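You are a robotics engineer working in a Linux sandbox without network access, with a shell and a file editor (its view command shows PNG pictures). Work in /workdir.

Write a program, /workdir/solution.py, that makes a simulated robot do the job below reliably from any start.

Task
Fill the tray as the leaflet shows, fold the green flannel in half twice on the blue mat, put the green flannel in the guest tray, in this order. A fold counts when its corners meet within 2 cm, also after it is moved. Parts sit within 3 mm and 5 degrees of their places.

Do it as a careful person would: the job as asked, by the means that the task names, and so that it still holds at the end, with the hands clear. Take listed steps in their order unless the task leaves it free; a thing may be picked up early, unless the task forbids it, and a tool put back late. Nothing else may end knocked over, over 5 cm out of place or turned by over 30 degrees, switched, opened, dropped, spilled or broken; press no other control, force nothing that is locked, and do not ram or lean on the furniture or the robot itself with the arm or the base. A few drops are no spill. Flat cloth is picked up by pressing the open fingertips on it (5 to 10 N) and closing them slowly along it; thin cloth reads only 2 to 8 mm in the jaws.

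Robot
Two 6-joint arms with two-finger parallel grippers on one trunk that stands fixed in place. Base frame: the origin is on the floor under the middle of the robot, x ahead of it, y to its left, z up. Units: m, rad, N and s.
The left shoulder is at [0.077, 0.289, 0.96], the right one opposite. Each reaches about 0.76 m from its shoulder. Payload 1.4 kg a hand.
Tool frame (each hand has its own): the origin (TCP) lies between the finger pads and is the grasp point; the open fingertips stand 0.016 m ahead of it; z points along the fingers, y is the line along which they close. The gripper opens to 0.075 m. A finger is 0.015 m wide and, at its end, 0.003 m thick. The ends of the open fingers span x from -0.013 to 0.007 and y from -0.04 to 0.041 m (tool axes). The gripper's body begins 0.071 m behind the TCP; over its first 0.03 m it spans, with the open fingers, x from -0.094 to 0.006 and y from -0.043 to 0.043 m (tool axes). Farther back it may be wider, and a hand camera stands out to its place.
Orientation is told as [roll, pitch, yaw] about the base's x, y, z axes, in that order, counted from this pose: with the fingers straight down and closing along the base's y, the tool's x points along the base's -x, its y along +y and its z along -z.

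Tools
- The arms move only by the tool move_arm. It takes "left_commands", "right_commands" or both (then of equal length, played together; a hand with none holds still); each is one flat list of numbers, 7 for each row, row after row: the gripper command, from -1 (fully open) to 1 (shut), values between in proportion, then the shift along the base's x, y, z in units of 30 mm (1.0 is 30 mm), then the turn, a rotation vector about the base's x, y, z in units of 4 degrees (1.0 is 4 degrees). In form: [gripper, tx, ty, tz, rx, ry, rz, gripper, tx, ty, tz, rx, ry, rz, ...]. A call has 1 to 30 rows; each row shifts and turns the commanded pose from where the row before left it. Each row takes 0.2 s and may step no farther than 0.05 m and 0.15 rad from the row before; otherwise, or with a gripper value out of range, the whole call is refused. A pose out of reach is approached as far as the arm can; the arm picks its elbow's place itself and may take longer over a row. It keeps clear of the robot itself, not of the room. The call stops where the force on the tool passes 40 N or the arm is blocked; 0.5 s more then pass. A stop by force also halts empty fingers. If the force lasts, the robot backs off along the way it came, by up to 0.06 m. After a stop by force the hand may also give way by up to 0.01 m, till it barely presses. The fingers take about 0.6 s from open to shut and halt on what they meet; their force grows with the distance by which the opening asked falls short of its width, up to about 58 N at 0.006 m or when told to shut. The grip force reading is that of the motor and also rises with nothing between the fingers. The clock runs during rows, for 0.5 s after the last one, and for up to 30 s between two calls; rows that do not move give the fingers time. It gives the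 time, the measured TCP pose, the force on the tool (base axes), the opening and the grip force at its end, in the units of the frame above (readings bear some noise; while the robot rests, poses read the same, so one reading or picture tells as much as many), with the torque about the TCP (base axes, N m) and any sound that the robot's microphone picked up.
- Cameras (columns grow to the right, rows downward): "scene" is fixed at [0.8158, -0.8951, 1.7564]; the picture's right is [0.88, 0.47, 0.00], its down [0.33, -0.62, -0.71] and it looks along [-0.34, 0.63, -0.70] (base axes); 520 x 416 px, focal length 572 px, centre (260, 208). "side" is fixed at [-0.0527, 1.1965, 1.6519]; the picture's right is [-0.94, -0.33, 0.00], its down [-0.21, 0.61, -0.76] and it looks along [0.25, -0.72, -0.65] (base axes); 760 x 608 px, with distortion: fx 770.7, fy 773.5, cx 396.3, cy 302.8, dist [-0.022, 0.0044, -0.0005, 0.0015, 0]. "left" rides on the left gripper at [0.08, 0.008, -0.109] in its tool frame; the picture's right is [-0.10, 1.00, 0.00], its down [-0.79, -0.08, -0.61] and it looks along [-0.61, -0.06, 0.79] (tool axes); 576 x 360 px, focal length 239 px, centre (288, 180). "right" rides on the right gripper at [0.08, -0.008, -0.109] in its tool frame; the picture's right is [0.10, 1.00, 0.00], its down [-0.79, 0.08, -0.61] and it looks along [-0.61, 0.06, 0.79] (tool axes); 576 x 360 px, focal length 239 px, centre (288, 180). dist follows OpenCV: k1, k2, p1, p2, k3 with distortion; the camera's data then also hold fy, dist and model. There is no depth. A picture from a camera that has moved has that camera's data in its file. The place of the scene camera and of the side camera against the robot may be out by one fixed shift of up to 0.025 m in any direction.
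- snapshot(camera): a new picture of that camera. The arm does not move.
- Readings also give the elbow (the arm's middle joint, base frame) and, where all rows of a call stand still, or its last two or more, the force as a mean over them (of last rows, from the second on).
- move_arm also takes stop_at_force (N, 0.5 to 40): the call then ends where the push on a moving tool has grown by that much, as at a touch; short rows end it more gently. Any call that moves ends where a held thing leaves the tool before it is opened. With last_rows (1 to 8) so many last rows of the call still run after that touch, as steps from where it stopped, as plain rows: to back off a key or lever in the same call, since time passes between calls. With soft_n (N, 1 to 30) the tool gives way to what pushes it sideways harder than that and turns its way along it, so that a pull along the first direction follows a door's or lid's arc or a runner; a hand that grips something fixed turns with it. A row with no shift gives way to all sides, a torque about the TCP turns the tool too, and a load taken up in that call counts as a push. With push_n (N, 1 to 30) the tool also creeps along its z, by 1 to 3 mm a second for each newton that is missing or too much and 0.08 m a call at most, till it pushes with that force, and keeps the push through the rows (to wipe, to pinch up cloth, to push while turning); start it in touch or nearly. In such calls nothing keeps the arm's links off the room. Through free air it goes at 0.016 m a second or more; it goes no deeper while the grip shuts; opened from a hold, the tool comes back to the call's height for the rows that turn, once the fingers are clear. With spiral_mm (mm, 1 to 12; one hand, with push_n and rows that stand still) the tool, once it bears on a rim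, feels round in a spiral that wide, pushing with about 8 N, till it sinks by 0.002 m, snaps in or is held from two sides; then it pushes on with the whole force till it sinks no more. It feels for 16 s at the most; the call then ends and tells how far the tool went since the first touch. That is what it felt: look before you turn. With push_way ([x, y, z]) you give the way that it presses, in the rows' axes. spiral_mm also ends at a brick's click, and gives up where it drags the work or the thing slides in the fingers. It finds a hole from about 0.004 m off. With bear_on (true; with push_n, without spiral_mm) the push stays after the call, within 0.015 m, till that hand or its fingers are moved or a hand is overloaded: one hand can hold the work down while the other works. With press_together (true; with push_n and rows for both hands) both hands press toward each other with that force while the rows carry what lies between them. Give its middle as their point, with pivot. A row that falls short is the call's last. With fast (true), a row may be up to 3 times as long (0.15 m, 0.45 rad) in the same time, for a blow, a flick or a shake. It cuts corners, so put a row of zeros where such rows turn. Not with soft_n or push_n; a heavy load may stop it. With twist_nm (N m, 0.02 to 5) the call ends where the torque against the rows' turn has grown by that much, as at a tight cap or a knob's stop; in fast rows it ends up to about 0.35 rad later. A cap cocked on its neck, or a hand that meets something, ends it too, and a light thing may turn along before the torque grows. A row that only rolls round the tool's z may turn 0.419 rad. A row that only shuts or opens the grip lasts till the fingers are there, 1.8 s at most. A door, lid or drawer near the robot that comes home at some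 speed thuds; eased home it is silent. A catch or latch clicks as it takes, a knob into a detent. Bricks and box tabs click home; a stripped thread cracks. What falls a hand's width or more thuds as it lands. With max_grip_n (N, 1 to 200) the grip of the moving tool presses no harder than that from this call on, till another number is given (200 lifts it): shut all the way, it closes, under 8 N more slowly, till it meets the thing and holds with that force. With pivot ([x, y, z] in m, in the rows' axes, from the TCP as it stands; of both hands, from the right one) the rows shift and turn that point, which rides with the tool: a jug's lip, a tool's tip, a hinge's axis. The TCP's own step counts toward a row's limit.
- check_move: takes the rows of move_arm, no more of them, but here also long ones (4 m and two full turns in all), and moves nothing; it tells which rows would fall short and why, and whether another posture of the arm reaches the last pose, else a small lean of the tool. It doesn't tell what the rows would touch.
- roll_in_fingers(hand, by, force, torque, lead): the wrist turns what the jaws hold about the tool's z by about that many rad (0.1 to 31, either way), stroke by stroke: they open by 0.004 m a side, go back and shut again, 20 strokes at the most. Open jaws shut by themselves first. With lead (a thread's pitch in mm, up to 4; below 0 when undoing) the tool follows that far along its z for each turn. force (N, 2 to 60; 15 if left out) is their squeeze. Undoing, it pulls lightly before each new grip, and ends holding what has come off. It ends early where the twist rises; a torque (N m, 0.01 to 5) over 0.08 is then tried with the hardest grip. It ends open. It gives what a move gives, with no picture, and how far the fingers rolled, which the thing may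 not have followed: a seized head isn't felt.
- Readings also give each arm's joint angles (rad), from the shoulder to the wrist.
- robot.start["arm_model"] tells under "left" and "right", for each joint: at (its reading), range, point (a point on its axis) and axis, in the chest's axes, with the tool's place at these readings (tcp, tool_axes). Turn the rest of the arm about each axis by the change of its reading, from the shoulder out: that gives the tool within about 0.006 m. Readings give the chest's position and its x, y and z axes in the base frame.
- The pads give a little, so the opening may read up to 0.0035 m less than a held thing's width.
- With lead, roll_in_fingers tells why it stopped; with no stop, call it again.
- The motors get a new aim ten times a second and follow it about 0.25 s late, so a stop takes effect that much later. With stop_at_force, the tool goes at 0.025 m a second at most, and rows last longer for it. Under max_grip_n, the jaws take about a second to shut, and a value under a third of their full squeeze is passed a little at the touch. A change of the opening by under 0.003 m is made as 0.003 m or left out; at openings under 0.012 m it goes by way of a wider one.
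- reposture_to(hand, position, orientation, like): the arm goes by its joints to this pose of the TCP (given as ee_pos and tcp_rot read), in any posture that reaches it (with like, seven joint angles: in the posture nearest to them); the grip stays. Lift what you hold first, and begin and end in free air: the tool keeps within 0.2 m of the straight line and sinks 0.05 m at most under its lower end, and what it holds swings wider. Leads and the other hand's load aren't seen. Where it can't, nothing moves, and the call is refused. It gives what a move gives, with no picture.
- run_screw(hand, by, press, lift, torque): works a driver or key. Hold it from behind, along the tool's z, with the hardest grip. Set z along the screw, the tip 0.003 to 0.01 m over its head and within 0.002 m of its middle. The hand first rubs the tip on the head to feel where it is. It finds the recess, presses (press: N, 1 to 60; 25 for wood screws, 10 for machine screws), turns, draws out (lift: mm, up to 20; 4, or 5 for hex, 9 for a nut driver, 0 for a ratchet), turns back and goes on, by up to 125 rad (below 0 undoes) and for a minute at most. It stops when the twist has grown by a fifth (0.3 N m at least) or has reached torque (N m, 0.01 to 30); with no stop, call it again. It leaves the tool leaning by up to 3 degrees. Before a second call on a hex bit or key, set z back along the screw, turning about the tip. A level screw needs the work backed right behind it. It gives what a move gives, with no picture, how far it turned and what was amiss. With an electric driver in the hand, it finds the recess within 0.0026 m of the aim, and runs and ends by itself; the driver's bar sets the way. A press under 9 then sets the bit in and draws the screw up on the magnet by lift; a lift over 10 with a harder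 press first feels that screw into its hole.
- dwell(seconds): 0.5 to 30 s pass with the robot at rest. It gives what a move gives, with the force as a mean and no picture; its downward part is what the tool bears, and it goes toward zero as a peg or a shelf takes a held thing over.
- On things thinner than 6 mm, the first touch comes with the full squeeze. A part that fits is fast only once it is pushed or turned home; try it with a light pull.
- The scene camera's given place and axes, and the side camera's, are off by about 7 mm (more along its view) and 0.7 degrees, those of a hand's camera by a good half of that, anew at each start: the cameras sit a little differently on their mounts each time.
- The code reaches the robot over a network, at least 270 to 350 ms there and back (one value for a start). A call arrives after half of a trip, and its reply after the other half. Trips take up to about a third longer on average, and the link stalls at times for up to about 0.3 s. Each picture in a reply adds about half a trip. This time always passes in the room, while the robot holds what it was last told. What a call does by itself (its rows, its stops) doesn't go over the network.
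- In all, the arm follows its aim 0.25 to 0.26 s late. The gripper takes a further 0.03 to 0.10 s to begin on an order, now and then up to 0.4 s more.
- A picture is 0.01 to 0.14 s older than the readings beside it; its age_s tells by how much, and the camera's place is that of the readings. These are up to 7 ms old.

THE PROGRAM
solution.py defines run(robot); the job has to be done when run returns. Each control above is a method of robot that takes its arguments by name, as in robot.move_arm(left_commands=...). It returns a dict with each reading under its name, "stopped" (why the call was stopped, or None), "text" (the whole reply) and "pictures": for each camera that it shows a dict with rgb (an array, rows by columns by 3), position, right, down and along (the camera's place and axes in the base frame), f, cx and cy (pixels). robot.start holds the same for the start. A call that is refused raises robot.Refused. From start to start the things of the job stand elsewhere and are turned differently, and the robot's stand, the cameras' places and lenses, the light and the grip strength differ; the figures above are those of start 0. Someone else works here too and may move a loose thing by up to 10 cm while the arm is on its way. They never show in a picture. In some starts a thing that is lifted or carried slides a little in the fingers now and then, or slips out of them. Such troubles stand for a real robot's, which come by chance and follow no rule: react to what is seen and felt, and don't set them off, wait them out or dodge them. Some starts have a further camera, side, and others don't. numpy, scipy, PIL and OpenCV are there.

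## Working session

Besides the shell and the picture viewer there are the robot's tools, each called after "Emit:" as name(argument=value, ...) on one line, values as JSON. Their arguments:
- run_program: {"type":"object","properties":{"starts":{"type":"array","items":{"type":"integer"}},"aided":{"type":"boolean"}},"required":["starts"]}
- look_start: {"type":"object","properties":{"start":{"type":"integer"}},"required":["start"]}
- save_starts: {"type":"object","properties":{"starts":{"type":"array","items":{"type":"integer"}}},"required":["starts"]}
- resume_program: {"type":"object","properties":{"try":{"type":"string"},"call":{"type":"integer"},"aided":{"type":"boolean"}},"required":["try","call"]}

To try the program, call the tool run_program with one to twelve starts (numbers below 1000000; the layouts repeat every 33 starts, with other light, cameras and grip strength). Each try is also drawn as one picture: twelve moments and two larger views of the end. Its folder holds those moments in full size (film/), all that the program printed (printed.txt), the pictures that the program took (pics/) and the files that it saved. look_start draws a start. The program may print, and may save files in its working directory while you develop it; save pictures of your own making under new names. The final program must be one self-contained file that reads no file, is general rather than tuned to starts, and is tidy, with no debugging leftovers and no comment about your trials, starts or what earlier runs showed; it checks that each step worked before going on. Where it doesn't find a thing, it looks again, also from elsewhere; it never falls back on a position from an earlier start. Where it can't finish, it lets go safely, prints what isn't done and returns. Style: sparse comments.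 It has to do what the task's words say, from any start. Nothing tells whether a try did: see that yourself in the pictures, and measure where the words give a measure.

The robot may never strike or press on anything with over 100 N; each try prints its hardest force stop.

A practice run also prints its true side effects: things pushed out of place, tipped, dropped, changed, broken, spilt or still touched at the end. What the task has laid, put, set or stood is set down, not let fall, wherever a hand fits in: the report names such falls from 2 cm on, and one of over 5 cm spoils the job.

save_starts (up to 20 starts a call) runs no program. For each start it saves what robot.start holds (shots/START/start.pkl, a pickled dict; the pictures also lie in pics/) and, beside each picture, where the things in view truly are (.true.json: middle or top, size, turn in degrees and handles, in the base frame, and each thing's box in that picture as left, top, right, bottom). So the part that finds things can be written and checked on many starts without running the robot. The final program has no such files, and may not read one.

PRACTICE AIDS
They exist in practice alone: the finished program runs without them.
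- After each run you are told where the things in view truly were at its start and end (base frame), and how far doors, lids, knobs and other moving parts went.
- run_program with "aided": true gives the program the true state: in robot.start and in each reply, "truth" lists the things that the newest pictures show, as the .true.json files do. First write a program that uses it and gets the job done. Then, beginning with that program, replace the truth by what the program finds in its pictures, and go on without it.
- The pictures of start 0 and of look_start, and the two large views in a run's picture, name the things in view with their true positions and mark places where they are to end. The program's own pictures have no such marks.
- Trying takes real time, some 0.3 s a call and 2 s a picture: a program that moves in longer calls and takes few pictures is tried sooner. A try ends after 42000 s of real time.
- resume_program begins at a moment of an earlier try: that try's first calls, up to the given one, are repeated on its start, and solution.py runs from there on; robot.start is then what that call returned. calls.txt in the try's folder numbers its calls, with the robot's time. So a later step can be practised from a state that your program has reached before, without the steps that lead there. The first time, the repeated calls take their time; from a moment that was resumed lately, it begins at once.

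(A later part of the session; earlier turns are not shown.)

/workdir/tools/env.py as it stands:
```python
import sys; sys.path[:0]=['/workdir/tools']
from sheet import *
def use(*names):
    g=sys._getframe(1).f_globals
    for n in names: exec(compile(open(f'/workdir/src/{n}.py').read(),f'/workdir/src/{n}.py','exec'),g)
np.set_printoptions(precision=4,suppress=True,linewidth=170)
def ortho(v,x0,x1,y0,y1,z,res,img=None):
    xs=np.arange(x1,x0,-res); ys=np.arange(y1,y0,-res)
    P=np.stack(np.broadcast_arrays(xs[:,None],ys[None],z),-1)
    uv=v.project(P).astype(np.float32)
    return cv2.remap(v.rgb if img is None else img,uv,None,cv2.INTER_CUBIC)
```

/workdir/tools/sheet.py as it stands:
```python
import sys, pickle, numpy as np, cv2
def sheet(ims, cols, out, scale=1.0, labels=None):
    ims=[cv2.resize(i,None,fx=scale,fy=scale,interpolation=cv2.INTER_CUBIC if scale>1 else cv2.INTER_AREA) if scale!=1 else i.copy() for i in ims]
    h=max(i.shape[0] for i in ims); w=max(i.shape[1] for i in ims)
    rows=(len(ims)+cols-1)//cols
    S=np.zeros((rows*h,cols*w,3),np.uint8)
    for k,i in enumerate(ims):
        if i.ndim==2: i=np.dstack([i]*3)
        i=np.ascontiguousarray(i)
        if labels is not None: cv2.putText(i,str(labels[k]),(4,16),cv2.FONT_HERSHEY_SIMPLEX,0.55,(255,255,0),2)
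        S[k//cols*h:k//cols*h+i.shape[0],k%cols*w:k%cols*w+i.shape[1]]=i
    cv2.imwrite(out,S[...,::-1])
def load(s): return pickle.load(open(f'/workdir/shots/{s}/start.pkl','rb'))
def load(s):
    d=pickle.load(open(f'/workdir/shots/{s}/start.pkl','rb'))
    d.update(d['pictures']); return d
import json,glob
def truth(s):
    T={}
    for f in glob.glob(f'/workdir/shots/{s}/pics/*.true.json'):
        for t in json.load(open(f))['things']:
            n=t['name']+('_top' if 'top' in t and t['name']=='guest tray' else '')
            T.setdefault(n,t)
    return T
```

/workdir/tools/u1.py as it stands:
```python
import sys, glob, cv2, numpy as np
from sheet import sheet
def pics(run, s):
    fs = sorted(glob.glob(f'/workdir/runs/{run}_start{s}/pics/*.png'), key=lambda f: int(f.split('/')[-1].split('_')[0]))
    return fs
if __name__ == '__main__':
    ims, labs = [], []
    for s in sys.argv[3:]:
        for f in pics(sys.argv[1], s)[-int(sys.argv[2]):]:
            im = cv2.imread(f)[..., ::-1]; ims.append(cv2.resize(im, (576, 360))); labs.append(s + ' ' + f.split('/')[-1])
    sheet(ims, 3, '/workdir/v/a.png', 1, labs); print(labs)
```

```bash
cd /workdir; cat runs/058_start232/printed.txt | head -40 | cut -c1-300; ls runs/058_start232 runs/058_start232/film; ls runs/058_start232/pics | grep png | tail -50 | tr '\n' ' '; cat tools/w7.py; cat tools/u3.py; cat fin.sh mk.sh
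```

```text
Tray: the pot could not be put in its place.
Tray: the pot could not be put in its place.
Tray: the pot could not be put in its place.
Not done: the pot is not in its place; the dish is not in its place; the candle is not in its place; the soap is not in its place; the lid is not in its place; the flannel is not folded; the flannel is not in the tray.
runs/058_start232:
calls.txt
film
film.png
pics
printed.txt
solution.py

runs/058_start232/film:
00_0s.png
01_22s.png
02_60s.png
03_90s.png
04_118s.png
05_168s.png
06_209s.png
07_293s.png
08_366s.png
09_463s.png
10_651s.png
11_691s.png
193_right.png 195_right.png 200_right.png 203_right.png 206_right.png 216_right.png 218_right.png 221_right.png 225_right.png 239_right.png 241_right.png 245_left.png 247_left.png 250_right.png 253_right.png 257_right.png 266_right.png 268_right.png 270_right.png 279_right.png 281_right.png 283_right.png 286_right.png 288_right.png 290_right.png 292_right.png 296_right.png 298_right.png 301_right.png 304_right.png 310_right.png 313_right.png 315_right.png 317_right.png 319_right.png 321_right.png 325_right.png 327_right.png 330_right.png 332_right.png 338_right.png 340_right.png 342_right.png 344_right.png 347_right.png 349_right.png 352_right.png 354_right.png 358_right.png 360_right.png # crops around a world point in all hand pictures that see it: w7.py RUN start x y z size lo hi
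from env import *
from u3 import *
use('kin', 'cam')
run, s = sys.argv[1:3]; P = np.array(list(map(float, sys.argv[3:6]))); size, lo, hi = map(float, sys.argv[6:9]); ims, labs = [], []
for n, t, c, f in timeline(run, s):
    if not lo <= t <= hi or c not in ('left', 'right'): continue
    d = json.load(open(f[:-4] + '.json')); d['rgb'] = cv2.imread(f)[..., ::-1]; v = View(d)
    uv = v.project(P[None])[0]
    if v.local(P[None])[0, 2] < .03 or not (10 < uv[0] < 566 and 10 < uv[1] < 350): continue
    N = 200; g = (np.dstack(np.meshgrid(np.arange(N), np.arange(N))) - N / 2) * size / N
    pts = P + np.dstack([-g[..., 1], -g[..., 0], 0 * g[..., 0]])
    ims.append(cv2.remap(d['rgb'], v.project(pts).astype(np.float32), None, cv2.INTER_CUBIC)); labs.append('%s %d %.0f d%.2f' % (c[0], n, t, norm(P - v.pose[0])))
sheet(ims, 9, '/workdir/v/%s.png' % (sys.argv[9] if len(sys.argv) > 9 else 'a'), 1, labs); print(len(ims))
from u1 import *
import json
def timeline(run, s):
    calls = [l.split() for l in open(f'/workdir/runs/{run}_start{s}/calls.txt')]
    snaps = [(int(c[0]), float(c[1])) for c in calls if c[3] == 'snapshot']
    fs = [f for f in pics(run, s) if not f.split('/')[-1].startswith('000')]
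    assert len(fs) == len(snaps), (len(fs), len(snaps))
    return [(n, t, f.split('_')[-1][:-4], f) for (n, t), f in zip(snaps, fs)]
if __name__ == '__main__':
    for s in sys.argv[1:]:
        try: T = timeline('053', s)
        except AssertionError as e: print(s, e); continue
        ev = []
        for a, b in zip(T, T[1:]):
            if b[0] == a[0] + 1 and a[1] > 600 and a[2] != b[2]: ev.append(('N' if a[2] == 'left' else 'L') + '%.0f' % a[1])
        print(s, *ev)
#!/bin/bash
# the final build: no hooks, no note() lines
cd /workdir; for n in kin cam world rig setup parts plan fill outline judge cloth main weights; do grep -v -E '^\s*note\(' src/$n.py; done > ${1:-solution.py}; python3 -m py_compile ${1:-solution.py} && wc -l ${1:-solution.py}
#!/bin/bash
# usage: mk.sh part part ... (after the core)
cd /workdir; f=""; for n in kin cam world rig "$@"; do f="$f src/$n.py"; done; cat $f > solution.py; python3 -m py_compile solution.py && wc -l solution.py
```

```bash
cd /workdir/tools; python w7.py 058 232 0.58 -0.30 0.75 0.3 150 480; python w7.py 058 241 0.486 0.048 0.785 0.14 1080 1500 b;  python w7.py 058 253 0.486 0.048 0.785 0.14 1470 2500 c
```

```text
18
8
8
```

View /workdir/runs/058_start232/film.png

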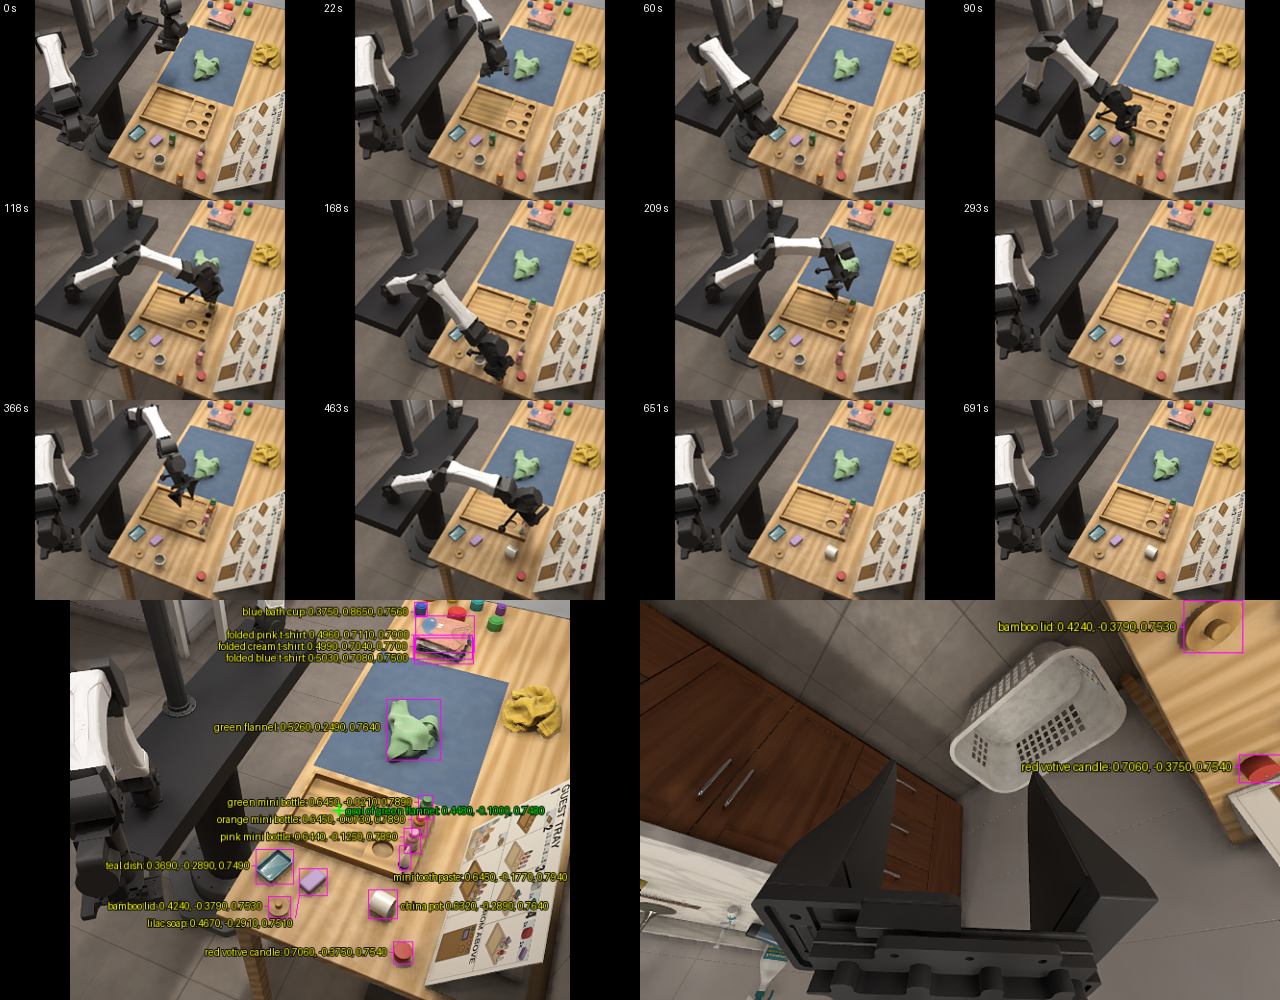

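View /workdir/v/b.png

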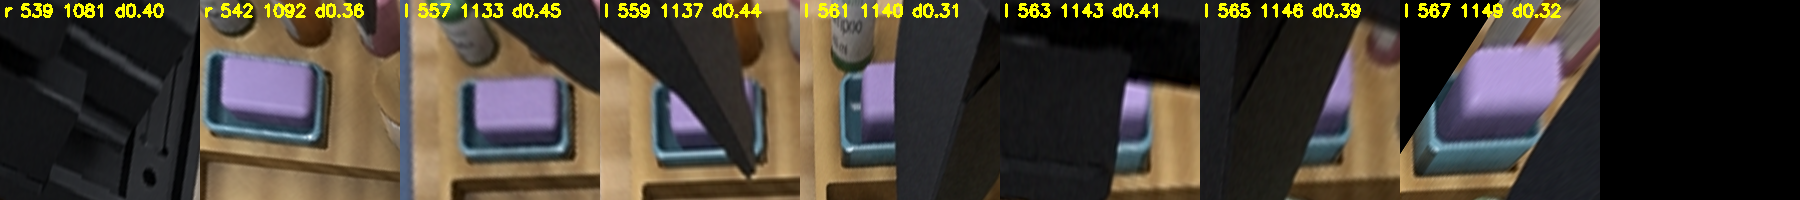

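View /workdir/v/c.png

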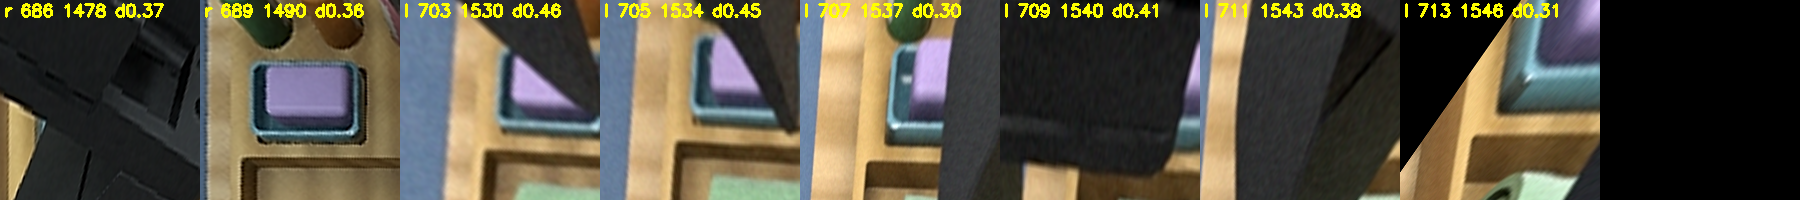

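```bash
cd /workdir; sed -n 222,318p runs/058_start232/calls.txt | cut -c1-80 | awk '{printf "%s | ", $0} NR%3==0 {print ""}'; cd tools;  python w7.py 058 232 0.632 -0.289 0.764 0.2 440 700; cat env.py; cat m6.py | head -70
```

```text
222 391.4 s move_arm | 223 392.8 s move_arm | 224 394.2 s move_arm | 
225 395.6 s move_arm | 226 397.9 s move_arm | 227 399.1 s move_arm | 
228 399.4 s snapshot | 229 401.2 s move_arm | 230 401.5 s snapshot | 
231 405.7 s move_arm | 232 406.0 s snapshot | 233 408.8 s move_arm | 
234 410.4 s move_arm | 235 412.0 s move_arm | 236 413.8 s move_arm | 
237 415.7 s move_arm | 238 420.0 s move_arm | 239 424.0 s move_arm | 
240 424.3 s snapshot | 241 426.9 s move_arm | 242 427.2 s snapshot | 
243 429.4 s move_arm | 244 429.8 s snapshot | 245 432.2 s move_arm | 
246 432.5 s snapshot | 247 435.6 s move_arm | 248 435.9 s snapshot | 
249 440.5 s move_arm | 250 440.8 s snapshot | 251 444.1 s move_arm | 
252 444.4 s snapshot | 253 448.3 s move_arm | 254 463.3 s move_arm | 
255 463.7 s snapshot | 256 467.3 s move_arm | 257 467.6 s snapshot | 
258 473.1 s move_arm | 259 486.9 s move_arm | 260 487.2 s snapshot | 
261 489.7 s move_arm | 262 490.0 s snapshot | 263 495.1 s move_arm | 
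264 508.0 s reposture_to | 265 509.3 s move_arm | 266 510.6 s move_arm | 
267 513.5 s move_arm | 268 513.8 s snapshot | 269 516.1 s move_arm | 
270 516.4 s snapshot | 271 518.8 s move_arm | 272 519.1 s snapshot | 
273 522.2 s move_arm | 274 522.5 s snapshot | 275 527.1 s move_arm | 
276 527.5 s snapshot | 277 530.7 s move_arm | 278 531.0 s snapshot | 
279 534.9 s move_arm | 280 552.6 s move_arm | 281 552.9 s snapshot | 
282 556.8 s move_arm | 283 557.1 s snapshot | 284 561.1 s move_arm | 
285 575.8 s move_arm | 286 576.1 s snapshot | 287 578.6 s move_arm | 
288 579.0 s snapshot | 289 584.1 s move_arm | 290 598.6 s move_arm | 
291 599.8 s move_arm | 292 602.7 s move_arm | 293 603.1 s snapshot | 
294 605.4 s move_arm | 295 605.7 s snapshot | 296 608.2 s move_arm | 
297 608.5 s snapshot | 298 611.6 s move_arm | 299 612.0 s snapshot | 
300 616.5 s move_arm | 301 616.9 s snapshot | 302 620.1 s move_arm | 
303 620.5 s snapshot | 304 624.4 s move_arm | 305 642.0 s move_arm | 
306 642.3 s snapshot | 307 646.2 s move_arm | 308 646.6 s snapshot | 
309 650.6 s move_arm | 310 664.9 s move_arm | 311 665.3 s snapshot | 
312 667.9 s move_arm | 313 668.2 s snapshot | 314 673.5 s move_arm | 
315 686.7 s move_arm | 316 688.0 s move_arm | 317 689.2 s move_arm | 
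318 690.5 s move_arm | 18
import sys; sys.path[:0]=['/workdir/tools']
from sheet import *
def use(*names):
    g=sys._getframe(1).f_globals
    for n in names: exec(compile(open(f'/workdir/src/{n}.py').read(),f'/workdir/src/{n}.py','exec'),g)
np.set_printoptions(precision=4,suppress=True,linewidth=170)
def ortho(v,x0,x1,y0,y1,z,res,img=None):
    xs=np.arange(x1,x0,-res); ys=np.arange(y1,y0,-res)
    P=np.stack(np.broadcast_arrays(xs[:,None],ys[None],z),-1)
    uv=v.project(P).astype(np.float32)
    return cv2.remap(v.rgb if img is None else img,uv,None,cv2.INTER_CUBIC)
from mock import *
robot, rig = make(LAYOUTS[0]); f = S.Filler(rig)
OFF = [np.zeros(3)]
class Fit:
    def __init__(s, shape, guess, *a): s.pose = S.shifted(guess, OFF[0]); s.met = s.merit = .8; s.seen = 2; s.spread = np.eye(6) * 1e-6
S.Fit = Fit
for p in f.parts[:7]: f.set_down(p, p.seat); f.seat(p); print(p.name, p.seated, '%.0f' % robot.t)
soap = f.parts[7]; f.set_down(soap, soap.seat); dish = soap.host; f.set_down(dish, S.shifted(dish.seat, [.0007, 0, 0]))
for x in (0, .001, .0015, .003):
    f.set_down(soap, soap.seat); OFF[0] = np.array([x, 0, 0]); f.check(soap, []); print(x, soap.seated)
OFF[0] = np.zeros(3); move = S.Planner(rig, soap).first_move(); print(move.arm.hand, soap.grips.index(move.grip), move.grip.slip)
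arm = move.arm; rig.travel(arm, S.shifted(S.compose(move.start, move.hold), .06 * S.UP), .06); rig.jaws(arm, 0)
soap.base, soap.local = arm, S.invert(move.hold); print(f.lower(soap, move), S.gap(soap.pose, soap.seat).round(4))
```

View /workdir/v/a.png

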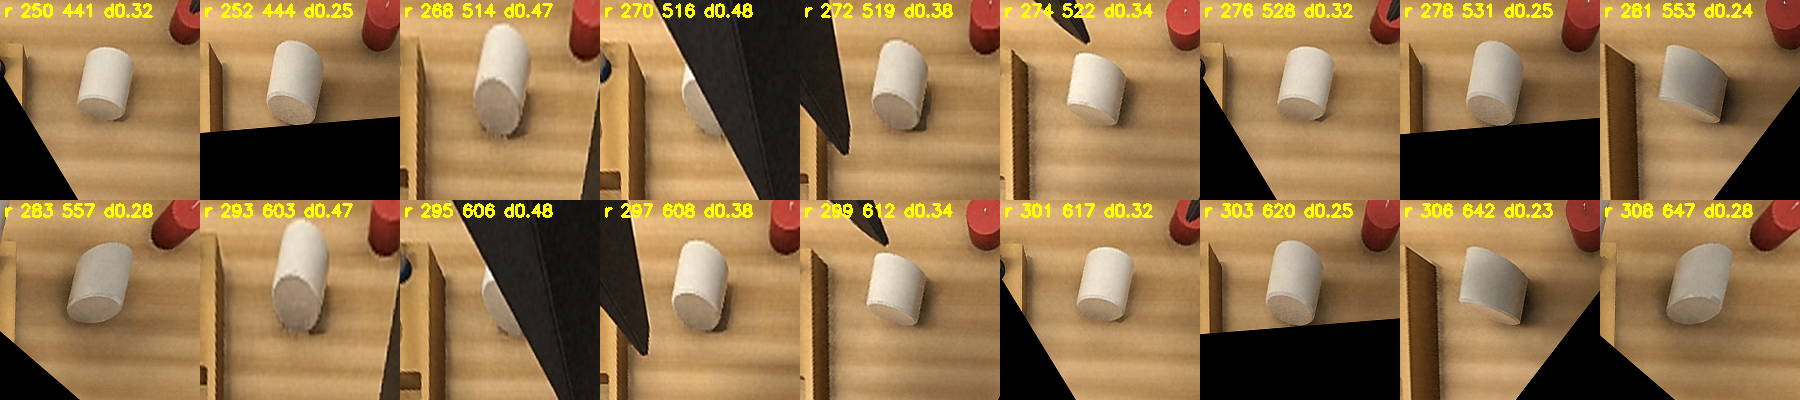

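```bash
cd /workdir; cat tools/mock.py; cat src/rig.py
```

```text
"""kinematic stand-in for the robot, to catch errors and reach problems offline"""
import sys, os, pickle, types, numpy as np
os.makedirs('/tmp/mock', exist_ok=True); os.chdir('/tmp/mock')
if os.path.exists('say.txt'): os.remove('say.txt')
S = types.ModuleType('sol'); sys.modules['sol'] = S
exec(compile(open('/workdir/solution.py').read(), '/workdir/solution.py', 'exec'), S.__dict__)
from scipy.spatial.transform import Rotation as Rot
class Fake:
    class Refused(Exception): pass
    def __init__(s):
        s.pose = {h: S.PARKED[h] for h in S.SIDE}; s.open = {h: .075 for h in S.SIDE}; s.t = 0; s.trace = []
        s.start = pickle.load(open('/workdir/shots/0/start.pkl', 'rb')); s.start.update(s.reply())
    def reply(s):
        r = dict(t=s.t, stopped=None, text='')
        for h, (p, R) in s.pose.items():
            q = S.ik(h, (p, R)); assert q is not None, 'out of reach'
            r.update({h + '_joint angles': np.insert(q, 2, 0), h + '_ee_pos': p, h + '_tcp_rot': Rot.from_matrix(R @ S.DOWN).as_euler('xyz'),
                      h + '_opening': s.open[h], h + '_contact_force': [0, 0, 0]})
        return r
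    def move_arm(s, left_commands=None, right_commands=None, **kw):
        n = len(left_commands or right_commands) // 7
        for k in range(n):
            for h, c in (('left', left_commands), ('right', right_commands)):
                if c:
                    row = np.array(c[7 * k:7 * k + 7]); assert abs(row[0]) <= 1, row
                    s.pose[h] = S.nudged(s.pose[h], row[1:] * np.repeat([.03, np.radians(4)], 3)); s.open[h] = max(.075 * (1 - row[0]) / 2, .004)
            s.trace.append((dict(s.pose), dict(s.open)))
        s.t += .2 * n + .9
        return s.reply()
    def reposture_to(s, hand, position, orientation): return s.reply()
    def dwell(s, seconds): s.t += seconds; return s.reply()
def make(tray_xy):
    robot = Fake(); rig = S.Rig(robot)
    rig.world = S.World(np.r_[tray_xy, 0], np.r_[np.add(tray_xy, [.025, .425]), 0])
    rig.picture = lambda c: None
    rig.look = lambda arm: types.SimpleNamespace(n=0, tray_met=.9)
    for a in rig.arms.values(): a.unsure = False
    return robot, rig
LAYOUTS = [(.455, 0), (.455, .1), (.505, .05), (.355, .05), (.355, -.1), (.505, -.1), (.405, .1), (.355, .1)]


# ---------------------------------------------------------------- room to move

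def box_distance(points, pose, half):
    d = np.abs((points - pose[0]) @ pose[1]) - half
    return norm(np.maximum(d, 0)) + np.minimum(d.max(-1), 0)


@functools.lru_cache(None)
def hand_balls(hand, opening):
    """The hand as balls (x, y, z, radius) in the tool's frame."""
    balls = []
    for z in (0.016, 0.012, 0.007, 0.0, -0.008, -0.016, -0.025, -0.033, -0.04, -0.048, -0.06, -0.07):
        far, thick = (np.interp(-z, -FINGER[:, 0], FINGER[:, k]) for k in (1, 2))
        for x in np.linspace(far, FINGER_NEAR, 2 + int(-far / 0.009)):
            balls += [(x, side * (opening / 2 + y), z, 0.0) for side in (-1, 1) for y in (0, thick)]
    balls += [(x, y, z, 0.008) for x in np.linspace(-0.087, -0.002, 6) for y in np.linspace(-0.04, 0.04, 6) for z in (-0.066, -0.082)]
    balls += [(-0.044, 0, z, 0.035) for z in (-0.11, -0.14, -0.17)]
    balls += [(x, 0.006 * SIDE[hand], -0.117, 0.01) for x in (0.0, 0.015, 0.03, 0.045, 0.06)]
    return np.array(balls + [(0.085, 0.008 * SIDE[hand], -0.117, 0.024)])


def link_balls(hand, q):
    shoulder, elbow, wrist, centre = chain(hand, q)[1][1:5]
    balls = [np.r_[a + (b - a) * s, 0.04] for a, b in ((shoulder, elbow), (elbow, wrist)) for s in (0.4, 0.6, 0.8, 1.0)]
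    return np.array(balls + [np.r_[wrist, 0.05], np.r_[centre, 0.05]])


BULKY_HAND = np.array([[-0.044, 0, -0.12, 0.04], [-0.044, 0, -0.07, 0.068], [-0.02, 0.025, -0.03, 0.035], [-0.02, -0.025, -0.03, 0.035],
                       [0, 0, 0, 0.025], [0.085, 0, -0.117, 0.034], [0.035, 0, -0.117, 0.025]])


def moved_balls(pose, balls):
    return np.c_[carry(pose, balls[:, :3]), balls[:, 3]]


PLATE = (np.array([0.0375, 0.0, 0.87]), np.eye(3)), np.array([0.1175, 0.42, 0.027])


def robot_distance(points):
    d = box_distance(points, *PLATE) - 0.008
    for hand in SIDE:
        d = np.minimum(d, norm(points - arm_base(hand) + [0, 0, 0.02]) - 0.07)
    return d


def tray_distance(points, tray):
    local = (points - at(tray, TABLE)) @ rz(tray[2])
    xy, z = local[..., :2], local[..., 2]
    d = box_distance(local, (np.zeros(3), np.eye(3)), np.r_[TRAY_HALF, TRAY_HIGH])
    return np.maximum(d, np.minimum(BAY_HALF - np.abs(xy - BAY).max(-1), z - BAY_FLOOR))


def floor_at(xy, tray):
    """The height of table or tray at these places."""
    local = (xy - tray[:2]) @ rz(tray[2])[:2, :2]
    return TABLE + np.where(np.all(np.abs(local - BAY) < BAY_HALF, -1), BAY_FLOOR, TRAY_HIGH) * np.all(np.abs(local) < TRAY_HALF, -1)


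def leaflet_distance(points, tray):
    x, y, z = np.moveaxis((points - at(tray, TABLE)) @ rz(tray[2]), -1, 0)
    foot = np.interp(y, (-0.25, -0.2), (0.32, 0.24))
    return np.maximum(np.maximum(0.83 * (foot - x) + 0.56 * z, y - 0.23), z - 0.27)


def laundry_distance(points, mat):
    x, y, z = np.moveaxis((points - at(mat, TABLE)) @ rz(mat[2]), -1, 0)
    return np.maximum(z - 0.06, np.minimum(0.28 - y, np.maximum(0.2 - x, -y)))


# ---------------------------------------------------------------- the robot

# When to give up, by the robot's clock and by the computer's.
TIME_LIMIT, CLOCK_LIMIT = 11000, 20400
PARKED = {hand: (np.array([0.24, 0.56 * SIDE[hand], 0.99]), tool_rot(0.9 * SIDE[hand], 0.2)) for hand in SIDE}


def spline(waypoints, lengths, pace):
    """Rows along a chain of legs, gentle at both ends; a leg is a function of its share."""
    ends = np.cumsum(lengths)
    total = max(ends[-1], 1e-6)
    count = max(2, int(np.ceil(total / pace + min(2.0, total / pace * 2))))
    speed = np.minimum(np.minimum(np.arange(count) + 0.5, np.arange(count)[::-1] + 0.3) / 2, 1)
    out = []
    for s in np.cumsum(speed) / speed.sum() * total:
        k = min(np.searchsorted(ends, s), len(ends) - 1)
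        out.append(waypoints[k](1 - (ends[k] - s) / max(lengths[k], 1e-9)))
    return out


def stride(a, b):
    d = gap(a, b)
    return max(norm(d[:3]), 0.3 * norm(d[3:]))


class Arm:
    def __init__(self, hand, reading):
        self.hand = hand
        self.flaws = FLAW_MEAN
        self.sense, self.drift = np.zeros(6), np.zeros(6)
        self.q = None
        self.hear(reading)
        self.aim, self.unsure = self.read, True
        self.load = np.zeros((0, 4))
        self.grip = 1 - 2 * min(self.opening / JAW, 1)
        self.given_mount = compose(invert(self.read), View(reading['pictures'][hand]).given)
        self.mount, self.mounts_read = self.given_mount, 1

    def hear(self, reading):
        get = lambda name: np.array(reading[f'{self.hand}_{name}'], float)
        q = np.delete(get('joint angles'), 2)
        if self.q is not None:
            self.sense = np.clip(self.sense + (q - self.q) / 0.003 * (np.abs(q - self.q) > 0.0025), -1, 1)
        self.q = q
        self.read = get('ee_pos'), Rot.from_euler('xyz', get('tcp_rot')).as_matrix() @ DOWN
        self.opening, self.force = float(get('opening')), get('contact_force')

    @property
    def pose(self):
        return nudged(flawed(self.hand, self.flaws, self.read, self.q, self.sense)[0], self.drift)

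    def pose_at(self, q):
        return flawed(self.hand, self.flaws, fk(self.hand, q), q, np.zeros(6))[0]

    def joints_for(self, pose):
        return joints_for(self.hand, self.flaws, pose)

    def reaches(self, pose, margin=0.03):
        return slack(self.joints_for(pose)) > margin

    def command_for(self, pose):
        if not self.reaches(pose, -0.02):
            pose = self.leaning(pose, most=0.2, margin=-0.02)
        if pose is None:
            raise Trouble(f'the {self.hand} arm does not reach there')
        return fk(self.hand, self.joints_for(pose))

    def aimed_joints(self):
        q = ik(self.hand, self.aim)
        return self.q if q is None else q

    def aimed(self):
        return self.pose_at(self.aimed_joints())

    def give(self, pose):
        """How far the fingertips yield upward per newton."""
        tool, points, axes = chain(self.hand, self.joints_for(pose))
        return (cross(axes, tip_of(tool) - points)[:, 2] ** 2 / JOINT_STIFFNESS).sum()

    def leaning(self, pose, toward=None, most=1.8, margin=0.04, least=0.0):
        """The pose, leant outward about its fingertips as far as it takes to reach it; None if that does not help."""
        way = rz(facing(self.hand, pose[0]) if toward is None else toward)
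        for lean in np.arange(least, most, 0.025):
            leant = tip_pose(tip_of(pose), way @ ry(-lean) @ way.T @ pose[1])
            if self.reaches(leant, margin):
                return leant
        return None


class Rig:
    def __init__(self, robot):
        self.robot = robot
        self.arms = {hand: Arm(hand, robot.start) for hand in SIDE}
        self.cameras = [name for name in ('scene', 'side') if name in robot.start['pictures']]
        self.world = None
        self.things = []
        self.lowest, self.heap = TABLE, 0.0
        self.casts = {}
        self.stopped, self.time_left, self.began = None, TIME_LIMIT, time.monotonic()

    def call(self, control, **arguments):
        try:
            reply = getattr(self.robot, control)(**arguments)
        except self.robot.Refused as refusal:
            for arm in self.arms.values():
                if f'{arm.hand}_commands' in arguments:
                    arm.aim, arm.unsure = arm.read, True
            raise Trouble(f'{control} was refused: {refusal}') from refusal
        for arm in self.arms.values():
            arm.hear(reply)
        self.stopped, self.time_left = reply['stopped'], min(TIME_LIMIT - reply['t'], (self.began + CLOCK_LIMIT - time.monotonic()) / 3)
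        return reply

    def send(self, commands, grips=None, rest=0, **options):
        """Play commanded poses, hand by hand; true if the call was not stopped."""
        count = max(len(poses) for poses in commands.values()) + rest
        rows = {}
        for hand, poses in commands.items():
            arm = self.arms[hand]
            poses = [arm.aim] + list(poses)
            poses += poses[-1:] * (count + 1 - len(poses))
            grip = np.broadcast_to((grips or {}).get(hand, arm.grip), count)
            rows[hand] = np.c_[grip, [gap(b, a) for a, b in zip(poses, poses[1:])]]
            arm.aim, arm.grip = poses[-1], float(grip[-1])
        sizes = np.max([np.maximum(norm(r[:, 1:4]) / 0.049, norm(r[:, 4:]) / 0.147) for r in rows.values()], 0)
        parts = sizes.astype(int) + 1
        count = parts.sum()
        for hand, r in rows.items():
            rows[hand] = np.repeat(np.c_[r[:, 0], r[:, 1:] / parts[:, None] / np.repeat([0.03, np.radians(4)], 3)], parts, 0)
        for k in range(0, count, 30):
            reply = self.call('move_arm', **{f'{hand}_commands': r[k:k + 30].ravel().tolist() for hand, r in rows.items()}, **options)
            if self.stopped or 'out of reach' in reply['text']:
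                for hand in SIDE if self.stopped else rows:
                    self.arms[hand].aim, self.arms[hand].unsure = self.arms[hand].read, not (self.stopped and hand in rows)
                return False
        return True

    def follow(self, paths, pace=0.04, grips=None, rest=0, **options):
        """Move the hands together along straight legs through true poses."""
        chains = {hand: [self.arms[hand].aimed()] + list(poses) for hand, poses in paths.items()}
        legs = range(max(map(len, chains.values())) - 1)
        lengths = [max(stride(c[k], c[k + 1]) for c in chains.values()) for k in legs]
        rows = spline([lambda s, k=k: {hand: between(c[k], c[k + 1], s) for hand, c in chains.items()} for k in legs], lengths, pace)
        return self.send({hand: [self.arms[hand].command_for(row[hand]) for row in rows] for hand in paths}, grips, rest, **options)

    def line(self, arm, *poses, pace=0.03, opening=None, **options):
        grips = None if opening is None else {arm.hand: 1 - 2 * opening / JAW}
        return self.follow({arm.hand: poses}, pace, grips, **options)

    def swing(self, arm, joints, pace=0.04, opening=None, **options):
        """Move through joint postures."""
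        if arm.unsure:
            self.anchor(arm)
        arm.drift = np.zeros(6)
        qs = [arm.aimed_joints()] + list(joints)
        dense = [a + (b - a) * s for a, b in zip(qs, qs[1:]) for s in np.linspace(0, 1, 8, endpoint=False)] + qs[-1:]
        poses = [fk(arm.hand, q) for q in dense]
        legs = [lambda s, a=a, b=b: fk(arm.hand, a + (b - a) * s) for a, b in zip(dense, dense[1:])]
        rows = spline(legs, [stride(a, b) for a, b in zip(poses, poses[1:])], pace)
        return self.send({arm.hand: rows}, None if opening is None else {arm.hand: 1 - 2 * opening / JAW}, **options)

    def anchor(self, arm):
        """Make the commanded pose a known one."""
        p, R = arm.aim = arm.read
        arm.unsure = False
        with contextlib.suppress(Trouble):
            self.call('reposture_to', hand=arm.hand, position=p.tolist(), orientation=Rot.from_matrix(R @ DOWN).as_euler('xyz').tolist())

    def clearance(self, arm, qs, opening=None, floor=None, ignore=(), load=True, alone=False):
        """The least room that arm, hand and load have in these postures."""
        shape = hand_balls(arm.hand, round(max(arm.opening, 0) if opening is None else opening, 3))
        shape = np.vstack([shape, arm.load]) if load else shape
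        hand = np.vstack([moved_balls(arm.pose_at(q), shape) for q in qs])
        links = np.vstack([link_balls(arm.hand, q) for q in qs])
        balls = np.vstack([hand, links])
        points, tray = balls[:, :3], self.world.tray
        rooms = [tray_distance(points, tray), leaflet_distance(points, tray), laundry_distance(points, self.world.mat)]
        rooms += [thing.distance(points) for thing in self.things if thing not in ignore and thing.base is not arm]
        rooms.append(points[:, 2] - (self.lowest if floor is None else floor))
        if self.heap:
            rooms.append(box_distance(points, flat_pose(self.world.mat), np.r_[MAT_HALF - 0.02, self.heap]))
        room = min((np.min(rooms, 0) - balls[:, 3]).min(), (robot_distance(hand[:, :3]) - hand[:, 3]).min())
        if alone:
            return room
        other = next(a for a in self.arms.values() if a is not arm)
        other_links = link_balls(other.hand, other.q)
        other_balls = np.vstack([moved_balls(other.pose, BULKY_HAND), other_links])
        between_arms = (norm(points[:, None] - other_balls[:, :3]) - other_balls[:, 3] - balls[:, 3:]).min() - 0.02
        return min(room, between_arms, norm(links[:, None, :3] - other_links[:, :3]).min() - 0.17)

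    def way(self, arm, start, goal, opening=None):
        """Postures that lead from one to the other with room to spare, or None."""
        wanted = min(0.025, self.clearance(arm, [start], opening), self.clearance(arm, [goal], opening)) - 0.003

        def raised(q, z, inward):
            p, R = arm.pose_at(q)
            p = at(p[:2] + inward * unit(arm_base(arm.hand)[:2] - p[:2]), max(p[2], TABLE + z))
            pose = arm.leaning((p, R), most=1.0)
            return pose and arm.joints_for(pose)

        routes = [[]]
        for inward, z in itertools.product((0, 0.06, -0.06), (0.1, 0.14, 0.18, 0.24, 0.3)):
            a, b = raised(start, z, inward), raised(goal, z, inward)
            routes += [[a], [b], [a, b]]
        for route in routes:
            if any(q is None for q in route):
                continue
            qs = [start] + route + [goal]
            steps = [max(2, int(stride(fk(arm.hand, a), fk(arm.hand, b)) / 0.015)) for a, b in zip(qs, qs[1:])]
            dense = [a + (b - a) * s for a, b, n in zip(qs, qs[1:], steps) for s in np.arange(1, n + 1) / n]
            if all(self.clearance(arm, dense[k::3], opening) > wanted for k in range(min(3, len(dense)))):
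                return qs[1:]
        return None

    def travel(self, arm, pose, opening=None, pace=0.042, **options):
        goal = arm.joints_for(pose)
        if slack(goal) < 0:
            raise Trouble(f'the {arm.hand} arm does not reach there')
        widest = max(arm.opening, opening or 0)
        route = self.way(arm, arm.aimed_joints(), goal, widest)
        if route is None:
            raise Trouble(f'no free way for the {arm.hand} arm')
        return self.swing(arm, route, pace, opening, **options)

    def park(self, arm):
        for _ in range(3):
            with contextlib.suppress(Trouble):
                if self.travel(arm, PARKED[arm.hand]):
                    return
            higher = arm.leaning(shifted(arm.pose, 0.03 * UP), most=0.5, margin=0.0)
            if higher:
                self.line(arm, higher)
        raise Trouble(f'the {arm.hand} arm cannot get back')

    def jaws(self, arm, opening, rows=1, **options):
        widths = np.linspace(arm.opening, opening, rows + 1)[1:]
        return self.send({arm.hand: [arm.aim] * rows}, {arm.hand: 1 - 2 * widths / JAW}, **options)

    def picture(self, camera):
        view = View(self.robot.snapshot(camera=camera)['pictures'][camera])
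        view.camera = camera
        if camera in self.arms:
            arm = self.arms[camera]
            arm.mounts_read += 1
            arm.given_mount = between(arm.given_mount, compose(invert(arm.read), view.given), 1 / arm.mounts_read)
            view.hand, view.opening = camera, arm.opening
            view.state = compose(view.given, invert(arm.given_mount)), arm.q, arm.sense
        return view

    def place_view(self, view):
        arm = self.arms[view.hand]
        view.mount = arm.mount
        view.mask_gripper(arm.mount, view.opening)
        free = view.free.copy()
        view.tray_met = self.world.sight(view, [solid for thing in self.things for solid in thing.solids()])
        view.tool = compose(view.pose, invert(arm.mount))
        self.balance(view)
        view.free = free
        for each in self.arms.values():
            each.flaws = self.world.flaws(each.hand)
        arm.drift = np.zeros(6)
        arm.drift = gap(view.tool, arm.pose)
        return view

    def balance(self, view):
        """Take out the camera's colour cast, as judged by the mat."""
        logs = np.log(cv2.GaussianBlur(view.colour, (0, 0), 0.8))
        hues = logs[..., 1:2] - logs[..., ::2]
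        spots = np.array(list(itertools.product(np.linspace(-0.95, 0.95, 40), repeat=2))) * MAT_HALF
        spots = carry(flat_pose(self.world.mat), np.c_[spots, np.zeros(len(spots))])
        uv = view.project(spots[view.local(spots)[:, 2] > 0.05])
        found = sample(hues, np.vstack([uv[view.sees(uv)], [0, 0]]))[:-1]
        found = found[found[:, 0] - found[:, 1] > 0.2]
        casts = self.casts.setdefault(view.camera, [])
        if len(found) > 150:
            casts.append(np.median(found, 0) - MAT_HUES)
        view.hues = hues - (np.median(casts, 0) if casts else np.zeros(2)).astype(np.float32)

    def look(self, arm):
        return self.place_view(self.picture(arm.hand))

    def inspect(self, arm, target, distance, leans=(0.0, 1.2), swerves=(0, 0.5, -0.5), spin=0.0):
        """Look at a place from as steeply above as the arm can."""
        for lean, swerve in itertools.product(np.arange(*leans, 0.1), swerves):
            pose = watching(arm.hand, target, distance, lean, spin, swerve)
            q = arm.joints_for(pose)
            if slack(q) > 0.05 and self.clearance(arm, [q], JAW) > 0.02:
                self.travel(arm, pose, JAW)
                return self.look(arm)
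        raise Trouble(f'the {arm.hand} hand finds no place to look from')

    def find_tray(self):
        """Look anew where the tray stands, in case it has been pushed."""
        arm, world = self.arms['right'], self.world
        before = world.tray.copy()
        world.tray_may_move(0.005)
        view = self.inspect(arm, carry(flat_pose(before), [0.02, 0, 0.02]), 0.34)
        if (view.tray_met or 0) < 0.3:
            world.tray_may_move(0.004, scan_table(view, False, before[:2], (0.12, 0.12))[0])
            if (self.look(arm).tray_met or 0) < 0.3:
                world.tray_may_move(0.004, before)


def facing(hand, point):
    return bearing(point[:2] - arm_base(hand)[:2])


def watching(hand, target, distance, lean, spin=0.0, swerve=0.0, off_axis=0.33):
    """The tool pose whose camera sees the target from that far, in the clear part of its picture."""
    R = tool_rot(facing(hand, target) + swerve, lean, spin)
    return target - R @ (np.array([0.08, 0, -0.109]) + distance * np.array([-np.sin(off_axis), 0, np.cos(off_axis)])), R
```

```bash
cd /workdir; sed -n 1,140p src/world.py; cat src/setup.py; grep -n "^def \|^class \|^[A-Z_, ]* = " src/kin.py | cut -c1-170
```

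```text
# ---------------------------------------------------------------- tray and mat

TRAY_HALF, TRAY_HIGH = np.array([0.165, 0.108]), 0.028
BAY, BAY_HALF, BAY_FLOOR = np.array([-0.057, 0.0]), 0.1, 0.008
HOLES = [((0.139, 0.078), 0.016), ((0.139, 0.026), 0.016), ((0.139, -0.026), 0.016), ((0.139, -0.078), 0.013)]
POT_SEAT, DISH_SEAT = (0.081, -0.056), (0.081, 0.048)
POT_FLOOR, DISH_FLOOR, HOLE_FLOOR, TUBE_FLOOR = 0.0147, 0.0205, 0.008, 0.012
MAT_HALF = np.array([0.21, 0.28])
MAT_HUES = np.array([0.158, -0.174])
RIM, FOOT, HOLE, HEM = range(4)


def circle(centre, radius, count):
    a = np.arange(count) * 2 * np.pi / count
    normals = np.c_[np.cos(a), np.sin(a)]
    return np.array(centre) + radius * normals, normals


def oblong(centre, half, step, cut=0.004):
    points, normals = [], []
    for n in np.array([(1.0, 0.0), (-1.0, 0.0), (0.0, 1.0), (0.0, -1.0)]):
        along = np.abs(n[::-1])
        length = along @ half - cut
        for t in np.linspace(-length, length, int(2 * length / step)):
            points.append(centre + n * half + t * along)
            normals.append(n)
    return np.array(points), np.array(normals)


def table_edges():
    """Rows of: point, the way its wall faces, kind."""
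    rows = []

    def add(outline, facing, z, kind):
        points, normals = outline
        rows.append(np.c_[points, np.full(len(points), z), facing * normals, np.tile([0, kind], (len(points), 1))])

    for centre, radius in HOLES:
        add(circle(centre, radius - 0.00015, 24), -1, TRAY_HIGH, HOLE)
    for outline, facing, floor in ((circle(POT_SEAT, 0.0249, 36), -1, POT_FLOOR),
                                   (oblong(DISH_SEAT, np.array([0.028, 0.04]), 0.004), -1, DISH_FLOOR),
                                   (oblong(BAY, np.full(2, BAY_HALF), 0.006, 0.008), -1, BAY_FLOOR),
                                   (oblong((0, 0), TRAY_HALF, 0.007), 1, 0.0)):
        add(outline, facing, TRAY_HIGH, RIM)
        add(outline, facing, floor, FOOT)
    add(oblong((0, 0), MAT_HALF + 0.0001, 0.011), 1, 0.0003, HEM)
    return np.vstack(rows)


EDGES = table_edges()
EDGE_KIND = EDGES[:, 6].astype(int)
ON_MAT = EDGE_KIND == HEM


def placed_edges(tray, mat, chosen=slice(None)):
    rows, on_mat = EDGES[chosen], ON_MAT[chosen, None]
    points = np.where(on_mat, carry(flat_pose(mat), rows[:, :3]), carry(flat_pose(tray), rows[:, :3]))
    return points, np.where(on_mat, rows[:, 3:6] @ rz(mat[2]).T, rows[:, 3:6] @ rz(tray[2]).T)


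def scan_table(view, on_mat, centre, span):
    """Search a picture for the mat or the tray; gives x, y, yaw and how well it matched."""
    step, pad = 0.003, 130
    count = (np.array(span) / step).astype(int)
    xs, ys = (c + step * np.arange(-n - pad, n + pad + 1) for c, n in zip(centre, count))
    z = TABLE + (0 if on_mat else TRAY_HIGH)
    uv = view.project(np.stack(np.broadcast_arrays(xs[:, None], ys[None], z), -1))
    plan = sample(view.blue if on_mat else np.log(view.light), uv)
    slope = slopes(plan, 1.6 if on_mat else 1.0)[..., ::-1] * view.sees(uv, 6)[..., None]
    slope /= np.maximum(norm(slope), 0.035 if on_mat else 0.08)[..., None]
    rows = EDGES[ON_MAT if on_mat else (EDGE_KIND == RIM) | (EDGE_KIND == HOLE)][::2]
    best = (-np.inf, None)
    for yaw in np.radians(np.arange(-20, 20.1, 2.5)):
        points, facing = rows[:, :3] @ rz(yaw).T, rows[:, 3:6] @ rz(yaw).T
        shown = (facing @ unit(view.pose[0] - at(centre, z)) > 0.15) | (rows[:, 6] >= HOLE)
        score = 0
        for (i, j), n in zip(np.round(points[shown, :2] / step).astype(int) + pad, facing[shown, :2].astype(np.float32)):
            window = slope[i:i + 2 * count[0] + 1, j:j + 2 * count[1] + 1]
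            score = score - window[..., 0] * n[0] - window[..., 1] * n[1]
        i, j = np.unravel_index(score.argmax(), score.shape)
        best = max(best, (score[i, j] / shown.sum(), (xs[i + pad], ys[j + pad], yaw)))
    return np.array(best[1]), best[0]


def is_wood(rgb):
    r, g, b = np.moveaxis(rgb, -1, 0)
    return (r > 1.25 * b) & (g > 0.52 * r) & (g < 0.97 * r) & (g > 1.08 * b)


def expected_edges(view, pose, tray, mat):
    points, facing = placed_edges(tray, mat)
    uv = view.project(points, pose)
    shown = ((facing * unit(pose[0] - points)).sum(1) > 0.15) | (EDGE_KIND >= HOLE)
    chosen = np.flatnonzero(shown & view.sees(uv, 4) & (view.local(points, pose)[:, 2] > 0.03))
    normals = view.normals(points[chosen], cross(UP, facing[chosen]), pose)
    outward = ((view.project(points + 1e-4 * facing, pose) - uv)[chosen] * normals).sum(1) > 0
    return chosen, uv[chosen], normals * np.where(outward == (EDGE_KIND[chosen] == FOOT), 1, -1)[:, None]


def find_edges(view, chosen, uv, normals, reach):
    hem = ON_MAT[chosen]
    light, offsets = across(view.light, uv, normals, reach)
    blue = across(view.blue, uv, normals, reach)[0]
    miss, strength = peaks(rises(np.where(hem[:, None], 1.5 * blue, light / light.mean(1, keepdims=True))), offsets)
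    uv = uv + normals * miss[:, None]
    good = (strength > 0.08) & is_wood(sample(view.colour, uv + normals * np.where(hem, -2.5, 2.0)[:, None]))
    return chosen[good], uv[good], normals[good]


def edge_misfit(view, pose, tray, mat, found):
    """Misses in pixels, and their derivatives by the camera's twist, the tray's and the mat's place."""
    chosen, uv, normals = found
    points = placed_edges(tray, mat, chosen)[0]
    pull = view.pull(points, normals, pose)
    places = [np.c_[pull[:, :2], cross(points - at(place, 0), pull)[:, 2]] * (ON_MAT[chosen, None] == is_mat)
              for place, is_mat in ((tray, False), (mat, True))]
    return ((uv - view.project(points, pose)) * normals).sum(1), np.c_[-pull, -cross(points - pose[0], pull), *places]


def edge_weights(miss, scale):
    return 1 / (2.5 * scale) ** 2 / (1 + (miss / scale) ** 2) ** 2


def match_edges(view, pose, tray, mat, spread):
    """The likeliest twist of the camera and shifts of tray and mat, and the edges that bear it out."""
    chosen, uv, normals = expected_edges(view, pose, tray, mat)
    if len(chosen) < 25:
        return None
    info = np.linalg.inv(spread)
    J = edge_misfit(view, pose, tray, mat, (chosen, uv, normals))[1]
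    doubt = np.sqrt(np.percentile((J @ spread * J).sum(1), 80))
    guesses, reaches = [np.zeros(12)], (4, 3, 2, 2)
    if doubt > 2:
        reaches = (9, 7, 5, 4, 3, 2, 2)
        guesses += likely_guesses(view, pose, tray, mat, spread, chosen, normals, min(doubt / 3, 5))
    best = None
    for x in guesses:
        for reach in reaches:


# ---------------------------------------------------------------- getting the bearings

def get_bearings(rig):
    """Find mat and tray, and learn from them where the hands and their cameras truly are."""
    for hand, arm in rig.arms.items():
        rig.swing(arm, [ik(hand, PARKED[hand])], opening=JAW)
    views = [rig.picture(camera) for camera in rig.cameras]
    scans = [(scan_table(v, False, (0.45, 0.0), (0.25, 0.3)), scan_table(v, True, (0.47, 0.35), (0.25, 0.4))) for v in views]
    (tray, _), (mat, _) = max(scans, key=lambda scan: scan[0][1] + scan[1][1])
    rig.world = World(tray, mat)
    for hand, arm in rig.arms.items():
        for k, (offset, distance, lean, spin, swerve) in enumerate((((0.0, 0.06), 0.36, 0.15, 0, 0), ((0.03, 0.0), 0.3, 0.2, 0.9, -0.3),
                                                                    ((0.0, 0.05), 0.3, 0.2, -0.9, 0.3), ((0.06, 0.0), 0.27, 0.55, 0, 0))):
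            for more in np.arange(0, 0.6, 0.1):
                pose = watching(hand, at(rig.world.tray[:2] + offset, TABLE + 0.02), distance, lean + more, spin, swerve)
                pose[0][2] = max(pose[0][2], 0.9)
                if arm.reaches(pose, 0.08):
                    break
            rig.swing(arm, [arm.joints_for(pose)], rest=1)
            view = rig.picture(hand)
            if k == 0:
                arm.mount = fit_mount([view, View(rig.robot.start['pictures'][hand])], arm.given_mount)
            rig.place_view(view)
        stretched = np.array([-SIDE[hand] * facing(hand, rig.world.tray) - 0.25, 0.95, 0.6, 1.43, np.pi / 2, 0.0])
        rig.swing(arm, [stretched], rest=1)
        rig.look(arm)
        rig.swing(arm, [ik(hand, PARKED[hand])])
17:TABLE = 0.74
18:UP = np.array([0.0, 0.0, 1.0])
21:class Trouble(Exception):
27:def rx(a):
32:def ry(a):
37:def rz(a):
42:def turn(vec):
46:def turn_vec(R):
50:def wrap(a, period=2 * np.pi):
54:def norm(v):
58:def unit(v):
62:def cross(a, b):
66:def bearing(v):
70:def at(xy, z):
74:def compose(a, b):
78:def invert(a):
82:def carry(pose, points):
86:def nudged(pose, twist):
90:def shifted(pose, shift):
94:def gap(a, b):
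98:def between(a, b, share):
102:def flat_pose(xy_yaw):
108:DOWN = np.diag([-1.0, 1.0, -1.0])
109:SIDE = {'left': 1.0, 'right': -1.0}
110:Q_LOW = np.array([-2.583, -1.536, 0.035, -1.536, 0.035, -2.059])
111:Q_HIGH = np.array([3.019, 2.059, 3.054, 1.536, 3.107, 2.059])
112:UPPER, FORE, FORE_BEND, WRIST = 0.264, np.hypot(0.245, 0.06), np.arctan2(0.06, 0.245), 0.074
113:TCP_FROM_WRIST = np.array([0.044, 0.0, 0.1663])
114:LINK_MASS = np.array([1.5, 1.0, 0.47, 0.4, 0.6])
115:JOINT_STIFFNESS = np.array([130.0, 78.0, 135.0, 24.0, 50.0, 20.0])
116:JAW = 0.075
117:TIP = 0.016
120:def tool_rot(heading, lean, spin=0.0):
125:def tip_of(pose):
129:def tip_pose(tip, R):
133:def arm_base(hand):
137:def chain(hand, q):
146:    R = R5 @ rz(-s * q[5]) @ DOWN
152:def fk(hand, q):
156:def ik(hand, pose):
161:    M = rz(-yaw) @ R @ DOWN
176:def slack(q):
183:def gravity_torques(tool, points, axes):
184:    R = tool[1]
192:FLAW_MEAN = np.r_[np.radians([0, 0, 0, 0, 0, 0, 0, 0.04, 0.04, 0.38, 1.2, 0, -0.11, 0, 0, 0, -0.06, 0]),
194:FLAW_SPREAD = np.r_[np.radians([0.7, 0.5, 0.5, 2.5, 2.5, 2.5, 0.01, 0.04, 0.06, 0.15, 0.5, 0.01, 0.06, 0.04, 0.05, 0.05, 0.05, 0.06]),
196:MOST_STRAIN = 0.165
199:def jacobian(tool, points, axes):
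203:def strain(hand, flaws, q):
217:def flawed(hand, flaws, read, q, sense):
229:def joints_for(hand, flaws, pose):
240:FINGER = np.array([[0.016, -0.007, 0.0035], [-0.011, -0.030, 0.008], [-0.025, -0.044, 0.014],
242:FINGER_NEAR = 0.006
245:def finger_corners(opening, side):
```

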